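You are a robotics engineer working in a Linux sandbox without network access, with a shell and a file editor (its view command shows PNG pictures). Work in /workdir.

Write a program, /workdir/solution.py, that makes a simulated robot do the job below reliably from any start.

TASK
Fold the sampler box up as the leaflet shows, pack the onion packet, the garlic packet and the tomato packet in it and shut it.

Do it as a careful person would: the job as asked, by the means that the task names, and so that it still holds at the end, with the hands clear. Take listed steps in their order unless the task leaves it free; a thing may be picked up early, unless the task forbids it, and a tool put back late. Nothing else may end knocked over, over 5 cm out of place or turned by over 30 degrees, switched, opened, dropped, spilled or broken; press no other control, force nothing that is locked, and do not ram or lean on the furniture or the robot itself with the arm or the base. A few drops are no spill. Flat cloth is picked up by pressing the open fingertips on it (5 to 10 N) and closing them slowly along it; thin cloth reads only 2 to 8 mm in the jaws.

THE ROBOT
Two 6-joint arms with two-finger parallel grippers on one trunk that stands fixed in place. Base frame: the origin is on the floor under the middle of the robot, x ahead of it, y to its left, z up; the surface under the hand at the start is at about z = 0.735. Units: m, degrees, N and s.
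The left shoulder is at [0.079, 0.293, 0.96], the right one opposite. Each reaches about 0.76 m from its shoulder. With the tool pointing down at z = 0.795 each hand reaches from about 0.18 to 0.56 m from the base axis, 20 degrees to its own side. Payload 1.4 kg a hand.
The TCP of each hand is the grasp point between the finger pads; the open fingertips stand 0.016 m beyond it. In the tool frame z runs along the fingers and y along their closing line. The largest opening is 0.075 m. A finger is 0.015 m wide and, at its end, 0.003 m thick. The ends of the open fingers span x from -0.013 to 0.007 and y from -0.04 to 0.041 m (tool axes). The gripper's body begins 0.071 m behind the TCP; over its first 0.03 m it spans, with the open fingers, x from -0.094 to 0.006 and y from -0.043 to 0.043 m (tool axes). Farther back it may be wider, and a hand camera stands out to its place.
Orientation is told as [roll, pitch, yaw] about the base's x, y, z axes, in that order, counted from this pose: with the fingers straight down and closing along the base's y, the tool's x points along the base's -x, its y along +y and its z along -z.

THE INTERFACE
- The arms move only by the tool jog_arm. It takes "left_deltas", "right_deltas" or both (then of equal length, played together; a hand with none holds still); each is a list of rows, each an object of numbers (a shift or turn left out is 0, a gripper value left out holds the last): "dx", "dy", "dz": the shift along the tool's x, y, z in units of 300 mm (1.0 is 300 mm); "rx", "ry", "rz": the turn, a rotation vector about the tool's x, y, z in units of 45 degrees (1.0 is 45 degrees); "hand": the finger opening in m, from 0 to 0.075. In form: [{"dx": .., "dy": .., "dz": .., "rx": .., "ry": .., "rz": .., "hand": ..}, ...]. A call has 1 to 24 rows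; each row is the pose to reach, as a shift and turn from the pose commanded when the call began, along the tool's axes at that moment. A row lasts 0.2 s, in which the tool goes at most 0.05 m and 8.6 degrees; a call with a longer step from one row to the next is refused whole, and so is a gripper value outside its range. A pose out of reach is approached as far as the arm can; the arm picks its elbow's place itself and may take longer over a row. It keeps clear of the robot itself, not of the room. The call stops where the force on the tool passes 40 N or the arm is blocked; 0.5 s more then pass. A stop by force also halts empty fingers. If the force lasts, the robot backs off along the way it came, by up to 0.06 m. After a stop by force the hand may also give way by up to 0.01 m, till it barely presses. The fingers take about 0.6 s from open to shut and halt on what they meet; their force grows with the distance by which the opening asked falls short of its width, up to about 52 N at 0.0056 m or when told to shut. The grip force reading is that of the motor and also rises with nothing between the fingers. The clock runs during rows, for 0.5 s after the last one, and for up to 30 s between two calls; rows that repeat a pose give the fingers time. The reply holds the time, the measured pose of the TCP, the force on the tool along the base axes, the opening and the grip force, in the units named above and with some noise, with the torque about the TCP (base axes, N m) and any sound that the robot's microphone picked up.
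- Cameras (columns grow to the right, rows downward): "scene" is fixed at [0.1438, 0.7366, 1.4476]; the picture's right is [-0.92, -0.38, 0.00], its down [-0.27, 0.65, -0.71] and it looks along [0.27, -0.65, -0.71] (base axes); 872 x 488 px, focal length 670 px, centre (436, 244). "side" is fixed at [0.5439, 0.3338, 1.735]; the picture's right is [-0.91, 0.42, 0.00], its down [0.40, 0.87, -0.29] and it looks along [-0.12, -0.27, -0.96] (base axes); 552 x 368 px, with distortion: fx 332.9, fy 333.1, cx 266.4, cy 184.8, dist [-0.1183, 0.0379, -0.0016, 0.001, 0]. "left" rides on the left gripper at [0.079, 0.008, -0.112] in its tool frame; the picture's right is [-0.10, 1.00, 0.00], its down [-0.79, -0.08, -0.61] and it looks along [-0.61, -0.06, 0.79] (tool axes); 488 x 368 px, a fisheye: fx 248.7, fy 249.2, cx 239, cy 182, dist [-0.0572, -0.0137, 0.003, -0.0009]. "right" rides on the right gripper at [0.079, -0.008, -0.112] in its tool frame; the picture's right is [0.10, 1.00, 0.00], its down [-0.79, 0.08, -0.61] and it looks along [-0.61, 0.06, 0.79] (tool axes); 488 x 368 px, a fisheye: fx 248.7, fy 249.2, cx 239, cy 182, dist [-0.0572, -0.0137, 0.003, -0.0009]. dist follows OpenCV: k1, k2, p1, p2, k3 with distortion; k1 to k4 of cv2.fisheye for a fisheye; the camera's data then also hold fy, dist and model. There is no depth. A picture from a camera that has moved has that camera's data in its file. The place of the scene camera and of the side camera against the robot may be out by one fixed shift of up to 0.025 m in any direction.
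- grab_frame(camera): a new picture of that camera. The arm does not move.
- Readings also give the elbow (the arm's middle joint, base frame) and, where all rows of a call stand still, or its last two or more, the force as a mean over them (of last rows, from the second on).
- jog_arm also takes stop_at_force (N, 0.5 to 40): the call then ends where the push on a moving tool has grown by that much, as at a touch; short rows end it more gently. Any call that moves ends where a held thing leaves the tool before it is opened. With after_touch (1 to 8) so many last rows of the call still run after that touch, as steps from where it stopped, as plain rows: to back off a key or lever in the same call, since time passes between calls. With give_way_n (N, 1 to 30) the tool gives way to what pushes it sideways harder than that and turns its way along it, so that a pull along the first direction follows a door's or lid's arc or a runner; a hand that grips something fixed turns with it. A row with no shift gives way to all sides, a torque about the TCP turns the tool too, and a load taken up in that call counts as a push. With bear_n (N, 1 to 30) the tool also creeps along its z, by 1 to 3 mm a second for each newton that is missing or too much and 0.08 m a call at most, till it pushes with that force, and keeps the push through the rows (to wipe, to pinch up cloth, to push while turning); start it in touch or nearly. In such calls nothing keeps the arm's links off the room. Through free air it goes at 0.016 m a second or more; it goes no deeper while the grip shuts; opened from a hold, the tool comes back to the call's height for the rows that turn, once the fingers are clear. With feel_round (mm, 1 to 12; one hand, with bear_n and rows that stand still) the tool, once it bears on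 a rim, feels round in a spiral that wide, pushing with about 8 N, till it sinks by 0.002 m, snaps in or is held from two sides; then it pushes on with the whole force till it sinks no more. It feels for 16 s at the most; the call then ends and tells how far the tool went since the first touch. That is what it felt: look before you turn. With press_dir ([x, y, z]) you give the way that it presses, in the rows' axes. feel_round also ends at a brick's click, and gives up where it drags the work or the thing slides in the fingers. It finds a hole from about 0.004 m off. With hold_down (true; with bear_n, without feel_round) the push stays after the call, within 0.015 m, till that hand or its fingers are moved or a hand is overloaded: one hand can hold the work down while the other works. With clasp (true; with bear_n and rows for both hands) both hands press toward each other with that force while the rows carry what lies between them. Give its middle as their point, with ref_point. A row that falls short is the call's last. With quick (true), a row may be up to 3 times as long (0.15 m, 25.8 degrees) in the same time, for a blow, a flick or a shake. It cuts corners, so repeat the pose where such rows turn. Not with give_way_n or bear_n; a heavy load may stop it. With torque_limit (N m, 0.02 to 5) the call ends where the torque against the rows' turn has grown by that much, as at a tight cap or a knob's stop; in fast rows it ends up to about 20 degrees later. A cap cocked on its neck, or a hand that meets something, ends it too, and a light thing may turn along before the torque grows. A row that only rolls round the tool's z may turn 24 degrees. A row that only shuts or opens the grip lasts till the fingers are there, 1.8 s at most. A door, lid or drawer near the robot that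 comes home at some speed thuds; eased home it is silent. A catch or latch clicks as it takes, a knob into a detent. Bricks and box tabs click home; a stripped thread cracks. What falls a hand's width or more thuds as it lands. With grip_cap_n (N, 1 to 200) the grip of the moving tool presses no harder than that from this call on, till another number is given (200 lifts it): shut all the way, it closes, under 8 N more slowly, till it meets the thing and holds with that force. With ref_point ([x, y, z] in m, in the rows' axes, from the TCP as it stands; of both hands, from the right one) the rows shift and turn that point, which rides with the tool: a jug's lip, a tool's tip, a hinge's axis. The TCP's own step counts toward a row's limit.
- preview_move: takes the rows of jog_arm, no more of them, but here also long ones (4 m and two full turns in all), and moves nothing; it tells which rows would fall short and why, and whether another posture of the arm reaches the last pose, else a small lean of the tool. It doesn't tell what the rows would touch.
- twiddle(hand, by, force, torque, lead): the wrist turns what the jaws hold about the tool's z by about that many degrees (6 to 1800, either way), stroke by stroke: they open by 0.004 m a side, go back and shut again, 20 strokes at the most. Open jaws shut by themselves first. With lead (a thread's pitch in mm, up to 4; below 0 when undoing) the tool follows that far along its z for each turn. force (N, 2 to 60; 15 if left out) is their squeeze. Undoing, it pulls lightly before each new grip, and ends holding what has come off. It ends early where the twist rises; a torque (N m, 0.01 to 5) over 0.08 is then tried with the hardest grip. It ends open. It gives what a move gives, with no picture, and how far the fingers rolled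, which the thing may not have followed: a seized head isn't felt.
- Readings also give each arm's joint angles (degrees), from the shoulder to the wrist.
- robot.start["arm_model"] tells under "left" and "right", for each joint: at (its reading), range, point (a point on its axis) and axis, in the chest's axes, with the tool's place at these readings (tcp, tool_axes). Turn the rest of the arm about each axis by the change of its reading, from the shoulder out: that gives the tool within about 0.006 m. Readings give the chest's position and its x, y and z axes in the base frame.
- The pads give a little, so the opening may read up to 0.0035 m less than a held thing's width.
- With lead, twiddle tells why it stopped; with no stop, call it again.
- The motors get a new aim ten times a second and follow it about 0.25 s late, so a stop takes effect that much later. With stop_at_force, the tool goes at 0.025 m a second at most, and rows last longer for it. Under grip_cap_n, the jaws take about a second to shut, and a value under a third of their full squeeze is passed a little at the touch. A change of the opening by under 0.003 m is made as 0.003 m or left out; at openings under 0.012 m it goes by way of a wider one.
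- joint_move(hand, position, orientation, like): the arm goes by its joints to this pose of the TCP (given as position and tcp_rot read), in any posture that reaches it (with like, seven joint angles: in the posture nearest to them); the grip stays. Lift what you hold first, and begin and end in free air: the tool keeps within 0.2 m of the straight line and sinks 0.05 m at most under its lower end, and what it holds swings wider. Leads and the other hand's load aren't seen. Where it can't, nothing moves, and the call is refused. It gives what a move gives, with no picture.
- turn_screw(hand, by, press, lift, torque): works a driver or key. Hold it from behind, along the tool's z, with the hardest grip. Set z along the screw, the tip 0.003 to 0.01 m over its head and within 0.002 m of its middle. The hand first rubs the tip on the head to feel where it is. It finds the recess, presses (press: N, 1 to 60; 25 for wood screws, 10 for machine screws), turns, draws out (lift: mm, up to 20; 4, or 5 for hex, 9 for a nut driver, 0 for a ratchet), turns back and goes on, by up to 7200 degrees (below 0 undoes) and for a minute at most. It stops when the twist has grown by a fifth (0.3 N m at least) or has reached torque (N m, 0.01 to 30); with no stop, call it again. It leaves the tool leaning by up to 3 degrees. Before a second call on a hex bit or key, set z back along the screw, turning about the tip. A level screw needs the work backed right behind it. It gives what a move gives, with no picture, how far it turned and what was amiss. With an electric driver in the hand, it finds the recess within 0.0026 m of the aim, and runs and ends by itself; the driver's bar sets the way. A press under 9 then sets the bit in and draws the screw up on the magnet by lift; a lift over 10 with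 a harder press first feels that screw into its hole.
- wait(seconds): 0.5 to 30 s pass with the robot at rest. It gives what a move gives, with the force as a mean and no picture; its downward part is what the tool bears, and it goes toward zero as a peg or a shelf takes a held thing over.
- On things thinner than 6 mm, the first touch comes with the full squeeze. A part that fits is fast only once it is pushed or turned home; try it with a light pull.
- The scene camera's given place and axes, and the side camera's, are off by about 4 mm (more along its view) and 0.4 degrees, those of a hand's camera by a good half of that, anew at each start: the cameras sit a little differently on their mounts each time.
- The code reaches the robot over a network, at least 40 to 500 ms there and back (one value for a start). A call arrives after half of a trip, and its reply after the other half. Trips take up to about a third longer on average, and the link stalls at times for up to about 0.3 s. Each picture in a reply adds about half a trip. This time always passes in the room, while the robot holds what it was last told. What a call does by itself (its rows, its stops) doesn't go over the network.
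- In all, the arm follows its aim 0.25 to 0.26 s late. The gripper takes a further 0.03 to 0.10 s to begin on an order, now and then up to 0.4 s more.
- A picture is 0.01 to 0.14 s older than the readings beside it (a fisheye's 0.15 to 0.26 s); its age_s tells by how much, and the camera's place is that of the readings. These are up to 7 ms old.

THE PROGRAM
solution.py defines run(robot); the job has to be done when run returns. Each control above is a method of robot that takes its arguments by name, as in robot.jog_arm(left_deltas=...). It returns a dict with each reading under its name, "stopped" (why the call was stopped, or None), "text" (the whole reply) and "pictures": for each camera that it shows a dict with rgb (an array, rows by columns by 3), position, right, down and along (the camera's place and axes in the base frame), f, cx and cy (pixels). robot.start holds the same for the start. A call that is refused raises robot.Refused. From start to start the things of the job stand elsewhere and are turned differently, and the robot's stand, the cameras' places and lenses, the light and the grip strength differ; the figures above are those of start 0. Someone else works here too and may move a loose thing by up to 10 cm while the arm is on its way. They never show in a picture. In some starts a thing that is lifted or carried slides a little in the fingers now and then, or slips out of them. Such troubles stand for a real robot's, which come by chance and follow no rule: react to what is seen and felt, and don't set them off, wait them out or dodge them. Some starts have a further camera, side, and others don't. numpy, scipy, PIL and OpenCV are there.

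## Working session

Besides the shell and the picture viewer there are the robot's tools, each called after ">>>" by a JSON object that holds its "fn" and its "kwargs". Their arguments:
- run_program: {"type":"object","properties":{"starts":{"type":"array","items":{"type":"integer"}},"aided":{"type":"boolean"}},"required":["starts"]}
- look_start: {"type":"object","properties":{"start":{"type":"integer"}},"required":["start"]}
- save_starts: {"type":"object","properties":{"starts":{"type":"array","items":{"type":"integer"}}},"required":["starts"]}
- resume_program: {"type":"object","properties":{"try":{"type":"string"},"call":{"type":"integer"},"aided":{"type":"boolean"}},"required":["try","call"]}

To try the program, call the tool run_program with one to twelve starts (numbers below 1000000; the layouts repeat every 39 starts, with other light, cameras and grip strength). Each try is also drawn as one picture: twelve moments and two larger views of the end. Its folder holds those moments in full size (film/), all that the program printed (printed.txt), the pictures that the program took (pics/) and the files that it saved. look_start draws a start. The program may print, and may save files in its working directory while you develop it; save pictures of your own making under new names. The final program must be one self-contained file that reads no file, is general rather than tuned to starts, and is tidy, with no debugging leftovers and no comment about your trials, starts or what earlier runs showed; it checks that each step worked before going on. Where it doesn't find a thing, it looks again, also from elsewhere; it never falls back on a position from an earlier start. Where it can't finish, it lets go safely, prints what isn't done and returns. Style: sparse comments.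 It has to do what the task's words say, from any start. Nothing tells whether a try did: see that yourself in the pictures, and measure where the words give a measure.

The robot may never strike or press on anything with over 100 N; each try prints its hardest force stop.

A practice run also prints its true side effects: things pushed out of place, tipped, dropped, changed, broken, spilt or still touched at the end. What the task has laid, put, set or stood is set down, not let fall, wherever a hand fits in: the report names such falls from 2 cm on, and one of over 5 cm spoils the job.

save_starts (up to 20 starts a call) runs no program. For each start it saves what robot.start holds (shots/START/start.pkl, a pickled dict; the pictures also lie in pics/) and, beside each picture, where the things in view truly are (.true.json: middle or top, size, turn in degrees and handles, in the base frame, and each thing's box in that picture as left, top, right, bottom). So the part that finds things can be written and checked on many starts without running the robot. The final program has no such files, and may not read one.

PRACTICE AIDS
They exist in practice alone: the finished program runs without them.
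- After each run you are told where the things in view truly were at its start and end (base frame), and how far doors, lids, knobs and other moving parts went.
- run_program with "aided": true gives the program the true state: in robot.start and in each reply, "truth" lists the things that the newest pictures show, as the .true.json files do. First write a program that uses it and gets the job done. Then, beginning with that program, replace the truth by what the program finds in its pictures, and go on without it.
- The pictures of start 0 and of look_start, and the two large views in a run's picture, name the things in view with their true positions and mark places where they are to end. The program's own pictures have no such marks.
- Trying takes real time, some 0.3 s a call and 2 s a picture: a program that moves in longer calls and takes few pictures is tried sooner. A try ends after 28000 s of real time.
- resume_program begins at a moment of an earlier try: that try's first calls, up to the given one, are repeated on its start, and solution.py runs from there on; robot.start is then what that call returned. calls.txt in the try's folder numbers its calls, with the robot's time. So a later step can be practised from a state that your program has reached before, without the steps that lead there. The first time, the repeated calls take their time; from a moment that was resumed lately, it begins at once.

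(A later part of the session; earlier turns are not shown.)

```bash
cd /workdir/runs; for s in 2 26; do echo == $s; grep -v "^>" 074_start$s/log.txt | sed 's/| off:  |.*//; s/ tilt 0 cpu.*//' | cut -c1-110 | tr '\n' ';' | sed 's/  */ /g'; echo; done; for s in 4 14; do echo == $s;  grep -E "^!|share|off: [A-Z]|mark|seen" 074_start$s/log.txt | cut -c1-120 | tr '\n' ';' | sed 's/  */ /g'; echo; done
```

```text
== 2
 seen onion 75,-389,5 true 78,-380,5 -40 0; seen garlic 144,-444,5 true 149,-433,5 -37 0; seen tomato 211,-500,5 true 219,-486,5 -34 0;mark 0 t 69.3; = LS15/16 ; = LS35/36 ; = LS69/67 ; = ; slid 9 415,215,-36 -> 420,209,-35; = LS83/84 ; = RS9/9 ; = RS23/23 ;! stopped in row 15 (left hand): the held thing left the tool LS83 RS72 LB-5? LF-5 t 339.2; = RS35/37 ; = RS81/80 ;mark 1 t 398.6; = LS83/84 LB70/70 ; = LS83/84 LF70/70 ; = ; slid 9 310,125,0 -> 310,129,0; = RS80/79 RB71/71 ; = RS81/80 RF73/71 ;mark 2 t 639.4; = T3/4 ; = T5/6 ; = ; slid 9 345,125,0 -> 343,125,0; = T13/13 ;! stopped in row 15 (left hand): the held thing left the tool LS84 RS80 LB69 RB70 LF69 RF69 T47 I14 t 796.7; = T21/21 ; = T31/29 ; = T69/64 ; = LS76/74 RS76/73 F36/39 T39/35 ; jaw 9.2/10.0 e 6,-4,-6 F -1,0,26 x 0.0 lag 98 LS89 RS89 LF90 RF90 F90 T85 I96 heard: click, click; = LS93/89 RS89/89 F89/89 T67/84 | off: LF70/90 RF73/90 I66/95 | 346,146,2 err 0,-4,-1; = ; = F91/89 T22/90 ;mark 3 t 1054.8; = RS90/89 RB92/93 ; = ; slid 9 345,125,-18 -> 345,125,-17; = LS87/89 LB90/91 ;mark 4 t 1169.3; = P14/16 ; = P65/65 ; = LW16/16 ; = LW39/40 ; = LW94/96 ; = RW10/8 ; = RW31/30 ; = RW92/90 | off: P65/55 | 365,125,-20 err 4,-4,-1;mark 5 t 1450.6; = B19/19 L-0/-0 | off: P65/55 | 366,124,-21 err 5,-4,0; = B45/43 L-2/1 | off: P65/59 | 366,106,-23 err 4,5,0;mark 6 t 1545.8; seen onion 59,-256,5 true 63,-240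,5 -51 0; = | off: P65/59 | 366,106,-23 err 0,-4,-1; seen onion -54,17,1 true -53,13,2 180 0; seen garlic 121,-310,5 true 122,-306,5 -48 0; = | off: P65/59 | 372,102,-22 err 3,-3,-1; seen garlic 51,16,1 true 51,14,2 0 0; seen tomato 163,-380,5 true 168,-372,5 -46 0; = | off: P65/59 | 372,102,-22 err 3,-2,-1; seen tomato 0,13,1 true 2,15,2 0 0;mark 7 t 1709.5; = B54/52 L49/51 P51/52 ; = B84/88 L91/94 P68/85 ;mark 8 t 1826.7;! None LS90 RS90 LB90 RB90? LF90 RF90? F89 T89 I90 B88 L94 LW93 RW88? P85 t 1826.7;end LS90 RS90 LB90? RB90? LF90? RF90? F89 T89 I90 B88 L94 LW93 RW88? P85? | 383,70,736,-8,0;
== 26
 seen onion 275,474,5 true 274,471,5 -119 0; seen garlic 231,395,5 true 234,392,5 -116 0; seen tomato 194,314,5 true 195,313,5 -113 0;mark 0 t 65.4; = LS14/15 ;! stopped in row 15 (left hand): the held thing left the tool LS64 t 110.4; = LS34/36 ; = LS82/81 ;! no clear way for the arms LS80 RS16 t 190.6; = RS16/16 ;! left hand : row 23 (row 23: the arm would meet the robot's body; short by 0.004 m and 1.0 degrees) LS80 RS36; = RS36/36 ; = RS81/80 ;mark 1 t 282.4; = RS81/80 RB69/70 ; = LS79/78 LF70/70 ; = ; slid 9 345,80,162 -> 344,77,162; = RS81/80 RF69/69 ; = LS82/81 LB71/70 ;mark 2 t 504.1; = T3/4 ; = T7/7 ;! stopped in row 15 (left hand): the held thing left the tool LS81 RS80 LB70 RB69 LF70 RF69 T17 I4 t 583.0; = T18/17 ;! stopped in row 15 (left hand): the held thing left the tool LS81 RS80 LB70 RB69 LF69 RF69 T53 I16 t 621.4; = T25/25 ; = T68/64 ; = ; slid 9 310,80,-162 -> 309,83,-162; = LS72/73 RS76/72 F44/46 T42/40 ; = | off: LS72/80 LF70/76 | 300,79,180 err 4,4,1; slid 9 310,80,-180 -> 304,83,-179; = LS90/88 RS88/88 F83/90 T50/75 | off: LF70/90 RF69/90 I87/103 | 300,80,180 err 9,-1,0; jaw 0.0/0.0 e 1,-1,2 F 1,0,6 x 0.0 lag 13 T80 I98 heard: click, click; = ; = F89/89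 T53/89 ;mark 3 t 897.5; = LS90/89 LB92/92 ; = RS86/89 RB90/90 ;mark 4 t 976.1; = P16/16 ; = LW15/16 ;! stopped in row 2 (right hand): the held thing left the tool LS89 RS89 LB91 RB90 LF90? RF90? F89? T89 I90 LW5; = LW34/34 ; = LW94/92 ; = P64/64 ; = ; slid 9 310,80,-162 -> 310,78,-163; = RW15/16 ;! stopped in row 7 (left hand): the held thing left the tool LS90 RS89 LB91 RB90 LF90? RF90? F89? T89 I90 LW92; = RW75/77 ; = RW98/98 ;mark 5 t 1297.3; = ; slid 9 310,80,-126 -> 309,79,-127; = B16/16 L-1/-1 ; = ; slid 9 345,80,-162 -> 344,80,-162; = B43/43 L1/1 ;mark 6 t 1457.1; seen onion 58,547,5 true 86,520,5 -98 0; = | off: P64/58 | 342,16,-105 err 8,0,1; slid 9 345,35,-108 -> 350,16,-104; = | off: P64/58 | 345,26,-106 err 8,1,1; seen onion -51,8,1 true -50,5,2 -174 0; seen garlic 363,187,5 true 356,188,5 -147 0; = | off: P64/58 | 345,26,-106 err 9,1,1; seen garlic 50,10,1 true 48,8,2 -177 0; seen tomato 286,139,5 true 282,141,5 -144 0; share 0.74 2 359,34,-105 345,26,-106; = | off: P64/58 | 345,26,-106 err 9,1,1; seen tomato -1,16,1 true -4,10,10 -176 25;mark 7 t 1646.8; = | off: P64/58 | 304,79,-142 err 10,-4,1; slid 9 310,80,-144 -> 314,75,-141; share 0.74 2 329,62,-141 304,79,-142; share 0.57 2 335,51,-143 304,79,-142; share 0.68 6 327,59,-142 304,79,-142; = | off: P64/58 | 304,79,-142 err 13,-5,0; share 0.73 2 329,62,-141 304,79,-142; = B83/88 L92/95 P67/84 ;mark 8 t 1760.9;! None LS90 RS90 LB90? RB90 LF90? RF90? F89 T88 I91 B88 L95 LW92 RW96 P84 t 1760.9;end LS90 RS90 LB90? RB90? LF90? RF90? F89 T88 I91 B88 L95 LW92 RW96? P84 | 313,69,736,-143,0;
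== 4
 seen onion 290,41,5 true 282,48,5 68 0; seen garlic 321,121,5 true 312,130,5 71 0; seen tomato 349,208,5 true 340,214,5 74 0;mark 0 t 56.2;! stopped in row 15 (left hand): the held thing left the tool LS66 t 96.1;! stopped in row 15 (left hand): the held thing left the tool LS82 RS55 t 192.0;mark 1 t 239.3;mark 2 t 466.7;! stopped in row 15 (left hand): the held thing left the tool LS82 RS80 LB84 RB69 LF68 RF68 T16 I2 t 511.2; = T32/27 | off: I0/8 | 380,232,-164 err 3,-1,-1 tilt 0 cpu 1.4; = T71/63 | off: I0/10 | 379,235,-164 err 4,-1,-1 tilt 0 cpu 1.4; = | off: T71/63 I0/10 | 379,129,-108 err 3,1,0 tilt 0 cpu 0.6; = | off: LS72/82 LF69/78 T40/32 | 412,79,-36 err 4,-4,0 tilt 0 cpu 0.5; = LS93/89 RS87/89 F90/90 T9/77 | off: LF69/90 RF68/90 I90/102 | 413,79,-36 err 1,0,-1 tilt 0 cpu 8.0;mark 3 t 827.1;mark 4 t 931.1;! stopped in row 15 (left hand): the arm was blocked (hand on something outside) LS89 RS89 LB94 RB92 LF90? RF90? F89? T8;mark 5 t 1197.0;mark 6 t 1305.9; seen onion 56,-237,5 true 55,-221,5 -16 0; seen onion -41,10,1 true -43,11,2 -1 0; seen garlic 140,-248,5 true 141,-240,5 -13 0; seen garlic 57,7,1 true 54,10,2 -3 0; seen tomato 202,-277,5 true 202,-267,5 -12 0;! the right hand missed the tomato packet LS89 RS89 LB94 RB92? LF90? RF90? F89 T89 I90? B40 LW94 RW95 P60 t 1406.2; seen tomato 205,-278,5 true 205,-265,5 -13 0; seen tomato 205,-280,5 true 205,-265,5 -13 0; seen tomato 7,11,1 true 4,16,2 -3 0;mark 7 t 1461.8;mark 8 t 1564.7;! None LS90 RS90 LB90 RB90? LF90 RF90? F89 T88 I91 B88 L95 LW94 RW93? P84 t 1564.7;
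== 14
 seen onion 49,-259,5 true 58,-252,5 -123 0; seen garlic 7,-335,5 true 15,-329,5 -120 0; seen tomato -40,-411,5 true -29,-405,5 -117 0;mark 0 t 54.3;mark 1 t 242.7;mark 2 t 430.6;! stopped in row 15 (left hand): the held thing left the tool LS80 RS77 LB68 RB68 LF68 RF65 T19 I2 t 493.7; = T32/26 | off: I0/9 | 362,162,-16 err -3,0,0 tilt 0 cpu 1.4; share 0.61 2 362,159,-16 362,162,-16; = T74/65 | off: I0/10 | 362,159,-16 err -4,0,0 tilt 0 cpu 1.4;! stopped in row 7 (right hand): the force on the tool passed its limit at 40 N (the readings are from after the stop) L; = LS94/89 RS88/89 F89/90 T81/80 | off: LF67/90 RF69/90 I90/99 | 362,162,-16 err -5,-2,-1 tilt 0 cpu 7.4; share 0.72 2 362,161,-17 362,162,-16;mark 3 t 691.4;mark 4 t 761.0; share 0.73 2 360,156,-16 363,156,-16; share 0.67 2 363,160,-16 363,158,-16; share 0.68 2 360,163,-16 362,159,-15; share 0.68 2 360,159,-15 361,159,-15; share 0.67 2 367,164,-17 367,162,-16;! stopped in row 2 (left hand): the held thing left the tool LS89 RS89 LB90 RB93 LF90? RF90? F89? T91? I88 LW98 RW55 P53; = RW33/33 | off: P62/48 | 344,163,-13 err -1,-2,0 tilt 0 cpu 1.2; = RW92/92 | off: P62/49 | 348,166,-14 err -2,-2,0 tilt 0 cpu 1.2;mark 5 t 988.8; = B21/19 L-2/-0 | off: P62/49 | 348,165,-14 err 0,0,0 tilt 0 cpu 3.6;mark 6 t 1064.6; seen onion 172,-302,5 true 172,-285,5 -98 0; seen onion -50,4,1 true -50,6,2 3 0; seen garlic 160,-380,5 true 163,-373,5 -95 0; share 0.75 2 347,146,-15 350,147,-15; seen garlic 52,13,1 true 55,11,2 2 0; seen tomato 150,-469,5 true 155,-459,5 -92 0; seen tomato -1,4,1 true 1,7,2 1 0;mark 7 t 1185.9; share 0.63 2 347,144,-16 350,147,-15;mark 8 t 1232.2;! None LS90 RS89? LB90 RB90 LF90 RF90? F89 T91 I88 B88 L95 LW97 RW91? P84 t 1232.2;
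```

```bash
cd /workdir/runs; cut -c1-150 074_start28/log.txt | sed 's/ tilt 0 cpu.*//; s/ cpu.*//' | head -100 | tail -72; cat ../dev/d_moves.py
```

```text
  = RS80/77 RB68/69 | off:  | 417,32,-162 err 0,1,0
> right front ear right z -18,-17,-97 x -3,98,-17 hold -60,-140,5 err 0,1,0 t 452.0
  = RS78/77 RF68/68 | off:  | 418,32,-162 err -1,1,0
mark 2 t 484.7
> inner wall left z -21,4,-98 x 98,1,-21 hold None err 2,1,0 t 492.4
  = T4/5 | off:  | 417,35,-162 err 0,1,0
> inner wall left z -21,4,-98 x 98,1,-21 hold None err 2,1,0 t 520.0
  = T8/8 | off:  | 416,37,-162 err 0,1,0
> inner wall left z -21,4,-98 x 98,1,-21 hold None err 2,0,0 t 547.4
! stopped in row 15 (left hand): the held thing left the tool LS78 RS77 LB69 RB69 LF69 RF68 T17 I2 t 557.3
  = T17/17 | off:  | 417,31,-163 err 0,1,1
> inner wall left z -41,4,-91 x 91,2,-41 hold None err 2,0,0 t 583.7
  = T25/24 | off:  | 418,26,-163 err 1,1,0
> inner wall left z -41,4,-91 x 91,2,-41 hold None err 2,-1,0 t 609.9
  = T81/76 | off: I0/6 | 416,31,-163 err 1,1,0
> inner wall left z 0,15,-99 x 100,0,0 hold 45,12,3 err 0,0,0 t 646.5
  = LS70/71 RS73/70 F39/42 T37/34 | off:  | 416,31,-163 err -1,1,1
> inner wall left z 0,34,-94 x 100,0,0 hold 30,40,3 err 1,-1,1 t 689.8
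   jaw 9.2/10.0 e -2,-6,-7 F 0,0,27 x 0.0 lag 71 LS89 RS89 LF90 RF90 F90 T82 I98 heard: click, click
  = LS89/89 RS93/89 F88/89 T52/83 | off: LF68/90 RF68/90 I28/96 | 416,32,-163 err -2,0,0
> inner wall left z 0,0,-100 x 0,-100,0 hold None err -1,0,0 t 750.7
  =  | off:  | 416,32,-163 err -1,0,0
  = F84/89 T69/90 | off:  | 416,32,-163 err 0,1,0
mark 3 t 772.1
> right back ear left z 0,31,-95 x 100,0,0 hold 60,215,2 err -1,-2,0 t 785.1
  = RS87/89 RB92/93 | off:  | 416,32,-163 err 0,0,0
> left back ear right z -31,0,-95 x 0,-100,0 hold 60,95,5 err 1,1,1 t 820.2
  = LS90/89 LB95/94 | off:  | 420,35,-163 err 0,1,0
mark 4 t 847.6
> lid flap right z 0,-4,-100 x 100,0,0 hold None err -3,-3,0 t 854.7
  = P16/16 | off:  | 420,33,-163 err 0,0,0
> right lid wing right z -4,0,-100 x 0,-100,0 hold None err 0,2,0 t 882.1
  = RW15/15 | off:  | 421,33,-163 err 0,1,0
> lid flap right z 0,-4,-100 x 100,0,0 hold None err -2,-3,0 t 909.6
  = P63/62 | off:  | 421,30,-163 err 0,0,0
> left side left z -6,0,-100 x 0,-100,0 hold None err 2,1,0 t 947.0
  =  | off:  | 419,37,163 err -1,1,0
  slid 9 415,35,162 -> 418,38,163
  share 0.73 2 418,35,163 419,37,163
> left lid wing right z 4,0,-100 x 0,100,0 hold None err -1,-2,0 t 975.7
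  = LW18/18 | off:  | 422,37,163 err -1,-1,0
  share 0.73 2 420,36,163 422,37,163
> left lid wing right z 4,0,-100 x 0,100,0 hold None err -2,-1,0 t 1002.0
  = LW94/93 | off:  | 423,43,164 err 0,-1,0
> left side left z -6,0,-100 x 0,-100,0 hold None err 4,0,0 t 1040.3
  =  | off:  | 521,76,161 err 0,1,0
  slid 9 520,80,162 -> 521,77,161
> right lid wing right z -4,-41,-91 x -2,91,-41 hold None err 0,-1,0 t 1068.7
  = RW95/95 | off:  | 520,76,161 err -1,0,0
mark 5 t 1094.2
> left side left z -6,0,-100 x 0,-100,0 hold None err 3,0,0 t 1109.6
  =  | off:  | 418,-10,-163 err 0,0,1
  slid 9 415,-10,-162 -> 418,-10,-162
  share 0.72 2 420,-9,-163 418,-10,-163
> left lid wing right z 8,-26,-96 x 2,97,-26 hold -20,-15,5 err 2,1,0 t 1140.8
  = B19/20 L-1/-1 | off:  | 418,-10,-163 err -1,-1,1
> lid right z -25,-30,-92 x 72,-70,3 hold -20,-15,4 err -1,0,0 t 1183.2
  = B42/43 L1/1 | off:  | 417,-1,-162 err -1,-4,0
mark 6 t 1212.7
  seen onion -178,297,5 true -164,296,5 44 0
  share 0.68 2 425,-10,-161 423,-9,-160
> left side left z -5,42,-90 x -2,-91,-42 hold None err 2,-1,-1 t 1228.9
  =  | off: P63/57 | 424,-60,-125 err 0,0,-1
  slid 9 415,-55,-126 -> 424,-60,-126
  share 0.20 6 429,-62,-132 320,55,-139
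  share 0.62 6 318,60,-139 320,55,-139
  =  | off:  | 320,55,-139 err -2,5,0
  seen onion -78,457,5 true -83,451,5 23 0
  seen onion -78,457,5 true -83,451,5 23 0
> left side left z 1,0,-100 x 0,-100,0 hold None err -2,1,0 t 1280.2
  =  | off:  | 414,-20,-109 err 1,0,1
  slid 9 415,-10,-108 -> 415,-20,-108


# ---------------------------------------------------------------- strokes
# A stroke is a list of Legs. It is laid out for a box at the origin, and begins and ends in free air.

class Leg(list):
    """Ways that are run in one go. `rest`: seconds to stay after them; `finds`: the range in which the opening must
    then lie; `unless`: the range of openings at which they are left out; `firm`: press harder, by up to that many
    newtons, until the hand is down."""

    def __init__(self, ways, rest=0, finds=None, unless=None, firm=0, **options):
        super().__init__(ways)
        self.rest, self.finds, self.unless, self.firm, self.options = rest, finds, unless, firm, options


def leaning(frame, yaw, out=0, side=0):
    """Tool axes for fingers that point down a frame's z, with the hand leaning toward its y and its x."""
    turn = np.radians(yaw)
    return frame[:3, :3] @ axes([-np.tan(np.radians(side)), -np.tan(np.radians(out)), -1], [np.cos(turn), np.sin(turn), 0])


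def tipped(R, point, local=TIP):
    return pose(R, point - R @ local)


def standing(R, point, jaw=0.0):
    """Tool pose with the fingertips over a point and the lowest of them at its height."""
    T = tipped(R, point)
    return shifted(T, EZ * (point[2] - carry(T, skin(jaw))[..., 2].min(-1))[..., None])


def touching(R, point, direction, jaw=0.0, finger=0):
    """Tool pose at which a fingertip, or both, coming along a direction meet a point."""
    tips = skin(jaw, finger)[skin(jaw, finger)[:, 2] > 0.01] @ R.T
    weights = np.exp((tips @ direction - (tips @ direction).max()) / 0.0005)
    return pose(R, point - weights @ tips / weights.sum())


def fingertip(jaw, finger):
    return TIP + EY * finger * jaw / 2


class Nip:
    """One fingertip stands on the card behind a crease while the other finger draws the panel up toward it."""

    def __init__(self, box, name, R, spot, stand):
        self.box, self.name, self.R, self.stand = box, name, R, stand
        self.C = box.crease(name)
        self.finger, self.foot = -int(np.sign(R[:, 1] @ self.C[:3, 1])), carry(self.C, [spot, -stand, HALF])

    def way(self, jaw, lean, angle, down, inward=0, lift=0, **more):
        jaw = round(min(jaw, 0.075), 4)
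        tip = fingertip(jaw, self.finger)
        T = tipped(rot(self.C[:3, 0], lean) @ self.R, self.foot, tip)
        T[2, 3] += self.foot[2] - carry(T, skin(jaw, self.finger))[:, 2].min()
        force = -down * EZ - inward * self.C[:3, 1]
        return Way(T, jaw, force, self.box.bent({self.name: angle}), tip, torque=self.C[:3, 0] * lift * jaw, **more)

    def stroke(self, lean, lift, legs):
        angle, last, tip = self.box.angles[self.name], legs[-1][-1], fingertip(0.075, self.finger)
        touch = self.way(0.075, lean, angle, 3, 0, 0.4 * lift, speed=0.015)
        opened = Way(tipped(last.T[:3, :3], carry(last.T, last.at), tip), 0.075, -6 * EZ, last.box, tip)
        return [Leg([touch.free(0.014 * EZ)], speed=0.1), Leg([touch, self.way(0.075, lean, angle, 14, 0, 1.5 * lift)], speed=0.08), *legs,
                Leg([opened, touch.but(torque=0, speed=None), touch.free(0.014 * EZ)], speed=0.1, turn=50, squeeze=200)]


def break_crease(box, name, R, spot):
    """A lying panel is caught by its edge, and rises as the hand leans over."""
    depth, long = PANELS[name].depth, name in ('lid flap', 'inner wall')
    nip, ways = Nip(box, name, R, spot, 0.066 - depth), []
    catch = [nip.way(0.066, -2.6, 0, 14, 2, -5, order=0.057), nip.way(0.066, -2.6, 0, 22, 5, -4, order=0.054)]
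    for angle, share in ((5, 0.6), (15, 1), (25, 0.8), (35, 0.3), (43, 0.1)):
        x, z = nip.stand + depth * np.cos(np.radians(angle)), depth * np.sin(np.radians(angle)) - 2 * HALF
        ways.append(nip.way(np.hypot(x, z), np.degrees(np.arctan2(z, x)), angle, 21 - angle / 12, 5, share * (7 if long else 4.5), order=0.054))
    return nip.stroke(-2.3, -3.3, [Leg(catch, squeeze=15 if long else 12, closing=0.015), Leg(ways, turn=18)])


def fold_over(box, name, R, spot, top, lean=0.66):
    """The pad gets behind a raised panel, and the closing jaws lay it over unless its edge would jam on the pad."""
    depth, rest, long = PANELS[name].depth, np.radians(box.angles[name]), name in ('lid flap', 'inner wall')
    first = np.interp(box.angles[name], [35, 80], [-0.04, 0.25])
    stand = min(0.05, (0.069 - depth * np.cos(rest - first)) / np.cos(first))
    last = np.arcsin(min(lean, 0.62 * depth / stand))
    nip, grasp, ways = Nip(box, name, R, spot, stand), depth * np.sin(rest - first) - stand * np.sin(first), []
    for lean in np.linspace(first, last, 5):
        across = np.arcsin(min(0.9, (grasp + stand * np.sin(lean)) / depth))
        jaw = stand * np.cos(lean) + depth * np.cos(across)
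        ways.append(nip.way(jaw, np.degrees(lean), np.degrees(lean + across), 18, 2.5, 1, order=jaw - 0.006))
    legs = [Leg(ways, speed=0.05, turn=20, squeeze=11 if long else 8, closing=0.03)]
    if across > 0.93:
        angle = np.radians(top)
        jaw = (HALF + stand * np.sin(angle) + 0.0035 * np.cos(angle)) / np.sin(angle - last) - 0.001
        final = nip.way(jaw, np.degrees(last), top, 17, 2.5) if stand > 0.8 * depth else ways[-1].but(order=jaw)
        legs.append(Leg([final], rest=3, squeeze=16 if long else 12, closing=0.03))
    return nip.stroke(np.degrees(first), -1.0 * (first < 0), legs)


def nips(stroke, box, name, *more):
    C = box.crease(name)
    return [((side / 40) ** 2 + abs(spot) * 3, stroke(box, name, leaning(C, yaw, 0, side), spot, *more))
            for yaw in (0, 180) for side in (0, -12, 12, -24, 24) for spot in ((0,) if 'wing' in name else (0, -0.025, 0.025))]


def grasp(box, name, point, tilt, flip):
    """Tool pose that has a panel between the pads at a point of the blank, the fingers tilted off the panel's way down."""
    panel = PANELS[name]
    down = -(PANELS[panel.parent] if 'ear' in name else panel).out
    along = rot(EZ, tilt) @ down
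    return box.frames[name] @ pose(axes(along, flip * np.cross(EZ, along)), mm(*point, 0))


def leading(ways, jaws, squeeze, back=(), **options):
    """Take a panel at the first Way, lead it through the others and then through `back`, and let go."""
    def gripping(ways):
        return [way.but(jaw=0.003, order=0) for way in ways]
    first, last = ways[0].free().but(jaw=jaws[0]), [*ways, *back][-1].free().but(jaw=jaws[1])
    return [Leg([first.free(0.04 * EZ)], speed=0.1), Leg([first]), Leg(gripping([first]), 1, (0.001, 0.014), squeeze=squeeze),
            Leg(gripping(ways[1:]), 1 if back else 0, **options), *([Leg(gripping(back))] if back else []),
            Leg([last, last, last.free(0.035 * EZ)], speed=0.1, squeeze=200)]


def twist_ear(box, name, radius, tilts, flip, top):
    side, s, f = PANELS[name].parent, np.sign(PANELS[name].hinge[0]), PANELS[name].out[1]
    ways, states = [], np.linspace((87, box.angles[name], tilts[0]), (87, top, tilts[1]), 9)
    states[0, 0] = max(box.angles[side], 76)
    for lean, angle, tilt in states:
        bent = box.bent({side: lean, name: angle})
        ways.append(Way(grasp(bent, name, (s * 129, f * (65.7 + radius)), s * f * tilt, flip), box=bent))
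    ways[0].box = box
    return leading(ways, (0.036, 0.022), 15, [w for w in ways[::-1] if w.box.angles[name] > 0.6 * top - 5])


def push_ear(box, name, R, top):
    """Closed fingers lead an ear round its crease, and back again until it is at rest."""
    side, s, f = PANELS[name].parent, np.sign(PANELS[name].hinge[0]), PANELS[name].out[1]
    finger = (skin(0) - TIP) @ R.T
    finger = finger[finger[:, 2] < 0.024]
    middle = finger[finger[:, 2] > 0.018].mean(0) * [1, 1, 0]

    def way(angle, off=0.0):
        bent = box.bent({side: np.interp(angle, [0, 60, 120], [max(box.angles[side], 80), 88, 87]), name: angle})
        F = bent.frames[name]
        point, n = carry(F, mm(s * 130, f * 101, -1.5)), unit(-F[:3, 2] * [1, 1, 0])
        point[2] = TABLE + 0.024
        return Way(tipped(R, point - middle + n * (off - ((finger - middle) @ n).min())), box=bent)
    rest = box.angles[name]
    start, end = way(rest, 0.012), way(0.6 * top - 5, 0.008)
    return [Leg([start.free(0.035 * EZ)], speed=0.1), Leg([start]), Leg([way(a) for a in np.linspace(rest, top, 9)], 1, speed=0.05),
            Leg([way(a) for a in np.linspace(top, 0.6 * top - 5, 4)[1:-1]] + [end, end.free(0.035 * EZ)], speed=0.08)]


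def lift_front(box, spot, tilt, flip, upright):
    """The raised inner wall is gripped and carried along until the front wall stands."""
    def way(front, slope, push):
        bent = box.bent({'front wall': front, 'wall top': slope - front, 'inner wall': 0})
        T, F = grasp(bent, 'inner wall', (spot, -155), tilt, flip), bent.frames['front wall']
        return Way(T, force=F[:3, 2] * push, box=bent, at=carry(inv(T) @ F, mm(spot, -116, 0)))
    start = box.angles['front wall']
    ways = [way(front, np.interp(front, [start, start + 20], [max(box.slope('inner wall'), 70), upright]), 5 * (front > start))
            for front in np.linspace(start, 90, 8)]
    return leading(ways, (0.04, 0.035), 25, [way(50, upright - 15, 0)], speed=0.05)


def roll_front(box, spot, side, yaw):
    """One finger pushes the inner wall up, over and down; then the jaws close on both walls.
    Where the inner wall already hangs over, the other finger first pushes the front wall up."""
    C = box.crease('front wall')
    finger = -int(np.sign(leaning(C, yaw)[:, 1] @ C[:3, 1]))

    def way(front, top, inner, radius, lean, jaw=None, inward=0, down=0, off=0, **more):
        bent = box.bent({'front wall': front, 'wall top': top, 'inner wall': inner})
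        point = carry(bent.frames['inner wall'], mm(spot, -123 - radius, -1.5 - off))
        jaw = round(point[1] + 0.0705, 4) if jaw is None else jaw
        R, tip = rot(C[:3, 0], -lean) @ leaning(C, yaw, 0, side), fingertip(jaw, finger)
        return Way(tipped(R, point, tip), jaw, inward * EY - down * EZ, bent, tip, **more)

    def shove(front, lean, jaw):
        bent = box.bent({'front wall': front})
        R, tip = rot(C[:3, 0], -lean) @ leaning(C, yaw, 0, side), fingertip(jaw, -finger)
        return Way(tipped(R, carry(bent.frames['front wall'], mm(spot, -106, -2.5)), tip), jaw, 4 * EY, bent, tip)
    front, top = box.angles['front wall'], box.slope('inner wall') - box.angles['front wall']
    over = [way(89, 92, 10, 32, 5, 0.05, 1, 6), way(89, 95, 22, 32, 3, 0.045, 0, 6), way(89, 95, 36, 32, 0, 0.045, -2, 6)]
    if top < 80:
        start = way(front, top, 0, 32, 20, 0.05, off=24)
        up = [way(front, top, 0, 32, 20, 0.05), way(max(front + 4, 62), top + 8, 2, 32, 18, 0.05, 1), way(80, max(top + 12, 50), 5, 32, 14, 0.05, 1.5, 1),
              way(88, max(top + 14, 62), 6, 32, 10, 0.05, 1.5, 3), way(89, max(top + 16, 75), 9, 32, 7, 0.05, 1.5, 4)]
    else:
        start = shove(front, 30, 0.075).free(-0.018 * EY)
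        up = [shove(front, 30, 0.075), shove(max(front, 70), 28, 0.07), shove(89, np.interp(top, [80, 120], [34, 20]), 0.06),
              way(89, 65, top - 62, 32, np.interp(top, [80, 120], [24, 10]), 0.045, 2, 2)]
        over = [w for w in over if w.box.slope('inner wall') > top + 98] or over[-1:]
    down = [way(89, 96, 52, 32, 0, 0.04, -4, 5), way(89, 96, 60, 33, 0, 0.034, -4, 5)]
    shut = [way(90, 90, 90, radius, 0, order=0) for radius in (32, 37, 42)]
    closed, clear = (0.004, 0.012), way(90, 90, 90, 33, 0, 0.03, off=10)
    lower = [leg for w in shut[1:] for leg in (Leg([w.but(force=-13 * EZ), w], unless=closed, squeeze=7), Leg([w], 1, unless=closed, squeeze=200))]
    return [Leg([start.free(0.04 * EZ)], speed=0.1), Leg([start]), Leg(up, speed=0.04), Leg(over, firm=4, speed=0.04),
            Leg(down, firm=4, speed=0.04), Leg([way(90, 96, 60, 33, 0, None, -1, 1, order=0)], 1, speed=0.03, squeeze=14, closing=0.03),
            Leg(shut[:1], 0.5, speed=0.03, squeeze=28), Leg(shut[:1], 1, squeeze=200), *lower,
            Leg([shut[2].but(force=-26 * EZ)], 1, (0.004, 0.014), squeeze=11), Leg(shut[2:]),
            Leg([clear, clear, clear.free(0.045 * EZ)], speed=0.1, squeeze=200)]


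def press(box, R, point, force):
    way = Way(standing(R, point + TABLE * EZ), box=box)
    return [Leg([way.free(0.015 * EZ)], speed=0.1), Leg([way.but(force=-3 * EZ, speed=0.015)]), Leg([way.but(force=-force * EZ)], 0.5),
            Leg([way, way.free(0.02 * EZ)])]


def lift_lid(box, name, top, tilts, flip):
    """The lid is lifted by a wing, and the back wall with it."""
    s, ways = np.sign(PANELS[name].hinge[0]), []
    for angle, tilt in np.linspace((box.angles['back wall'], tilts[0]), (top, tilts[1]), 10):
        bent = box.bent({'back wall': angle})
        ways.append(Way(grasp(bent, name, (s * 120, 193), s * tilt, flip), force=2 * bent.frames['lid'][:3, 2], box=bent))
    return leading(ways, (0.04, 0.035), 15, [w.free() for w in ways[::-1] if w.box.angles['back wall'] > 0.55 * top - 9])


def behind_lid(box, R, spot, back, lid, push=0.0, off=0.0, jaw=0.0, **more):
    """The foremost finger bears on the lid from behind: on its far edge, and farther down its face as it leans over."""
    bent, finger = box.bent({'back wall': back, 'lid': lid}), -int(np.sign(R[1, 1])) if jaw else 0
    F, P, tip = bent.frames['lid'], skin(jaw, finger) @ R.T, fingertip(jaw, finger)
    if back + lid > 80:
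        point = carry(F, mm(spot, np.interp(back + lid, [105, 145] if lid < 40 else [100, 128], [209, 175]), -1.5) - off * EZ)
        return Way(touching(R, point, F[:3, 2], jaw, finger), jaw, push * F[:3, 2], bent, tip, **more)
    edge = carry(F, mm(spot, 244, -1.5))
    T = tipped(R, edge, tip)
    T[1:3, 3] = edge[1] + off - P[P[:, 2] < P[:, 2].min() + 0.035, 1].min(), max(edge[2] - 0.035, TABLE + 0.01) - P[:, 2].min()
    return Way(T, jaw, -push * EY, bent, tip, **more)


def push_back(box, R, spot):
    """Closed fingers push the lid on until the back wall stands."""
    back, lid = box.angles['back wall'], box.angles['lid']
    start, end = behind_lid(box, R, spot, back, lid, off=0.036), behind_lid(box, R, spot, 42, 5, off=0.025)
    return [Leg([start.free(0.045 * EZ)], speed=0.1), Leg([start]),
            Leg([behind_lid(box, R, spot, b, l, 2) for b, l in np.linspace((back, lid), (90, 16), 8)], 1.5, speed=0.05),
            Leg([behind_lid(box, R, spot, b, 8) for b in (80, 66, 52)] + [end, end.free(0.045 * EZ)])]


def drag(box, R, point, shifts):
    """The card follows a pressing fingertip by about four fifths of its way."""
    first = Way(standing(R, point + TABLE * EZ), box=box)
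    ways = [Way(shifted(first.T, d / 0.8), 0, 4 * unit(shifts[-1]) - 13 * EZ, Box(shifted(box.T, d), box.angles)) for d in shifts[1:]]
    return [Leg([first.free(0.015 * EZ)], speed=0.1), Leg([first.but(force=-3 * EZ, speed=0.015), first.but(force=-13 * EZ)]),
            Leg(ways, speed=0.05), Leg([ways[-1].free(), ways[-1].free(0.02 * EZ)])]


def taking(yaw, tilt, skew=0, side=0):
    """Tool pose on a packet, in axes at the middle of its underside with x across it."""
    return standing(rot(EZ, skew) @ rot(EY, side) @ rot(EX, tilt) @ leaning(np.eye(4), yaw), mm(0, 0, 10 - 0.6 * abs(side)), 0.052)


def lay_packet(box, grip, yaw, slot, stacked):
    """The outer packets go down on the floor; the middle one as far as the fingers can follow it between them."""
    def way(x, z):
        return Way(pose(rot(EZ, yaw), mm(x, 8, 3 + z) + TABLE * EZ) @ grip, 0.052, box=box, order=0)
    entry, depth = 0.85 * slot, 17 if stacked else -2 if abs(slot) > 30 else 5
    loose = way(slot, depth + 2).but(jaw=0.056, order=None)
    return [Leg([way(entry, 58)], speed=0.08), Leg([way(entry, 25)]), Leg([way(slot, max(14, depth)), way(slot, depth)], speed=0.03),
            Leg([loose, loose, loose.free(0.048 * EZ)], speed=0.04)]


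def shut_lid(box, spot, side, yaw):
    """One hand lays the lid over, its other finger behind the back wall, and in the end presses it down.
    The second hand backs the box at first; then it bears on the flap and leads it in behind the front wall."""
    back, lid, flap = (box.angles[name] for name in ('back wall', 'lid', 'lid flap'))
    leans = [20, 36, 42, 36, 24] if lid < 30 else [45, 58, 49, 34, 24]

    def way(back, lid, push, aid=None, jaw=0.075, off=0.0):
        R = leaning(np.eye(4), yaw, np.interp(back + lid, [100, 130, 140, 160, 180], leans), side)
        way = behind_lid(box.bent({'lid flap': 95} if lid > 65 else {}), R, spot, back, lid, push, off, jaw, aid=aid)
        return way.but(force=way.force - 0.85 * aid[2][1] * EY) if aid else way

    def at(y, z):
        return mm(0, y, z) + TABLE * EZ, EY, np.zeros(3)

    def on_flap(lid, flap, push, off=0.0):
        F = box.bent({'back wall': 88, 'lid': lid, 'lid flap': flap}).frames['lid flap']
        return carry(F, mm(0, 273, -1.5 - off)), F[:3, 2], push * F[:3, 2]

    def holding(*aids):
        return [way(88, 64, 2.5, aid, 0.066) for aid in aids]
    if lid < 30:
        over = [way(b, l, 1.5) for b, l in np.linspace((back, lid), (88, max(lid, 2)), 4)] + [way(88, l, 2.5) for l in (12, 24, 36, 50) if l > lid]
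        held = way(88, 64, 3)
    else:
        over = [way(b, l, 1.5) for b, l in np.linspace((back, lid), (max(back, 69), 59), 3)]
        over += [way(b, 58, 0, jaw=0.066).but(force=-5 * EY) for b in (74, 82, 90) if b > back]
        held = way(88, 64, 3, jaw=0.066)
    start, inside, away = way(back, lid, 0, off=0.024 if lid < 30 else 0.016), on_flap(80, 104, 4), at(-100, 72)
    last = way(90, 90, 0, away)
    return [Leg([start.free(0.05 * EZ)], speed=0.1), Leg([start]), Leg(over, speed=0.05), Leg([held], firm=3, speed=0.04),
            Leg(holding(at(-104, 50), at(-104, 100), on_flap(63, flap, 0, 8)), speed=0.1),
            Leg(holding(on_flap(64, flap, 0.5), on_flap(65, flap + 12, 2), on_flap(66, 92, 3.5), on_flap(67, 108, 4)), firm=5, speed=0.03),
            Leg(holding(on_flap(73, 108, 4), inside), firm=5, speed=0.02),
            Leg([way(88, 72, 2, inside, 0.064), way(88, 80, 7, inside, 0.063)], firm=5, speed=0.03),
            Leg([way(88, 82, 7, at(-68, 58), 0.063), way(88, 86, 7, away), way(88, 92, 9, away)], 1, speed=0.03),
            Leg([last, last.but(T=shifted(last.T, mm(0, 20, 35)))], speed=0.03)]
```

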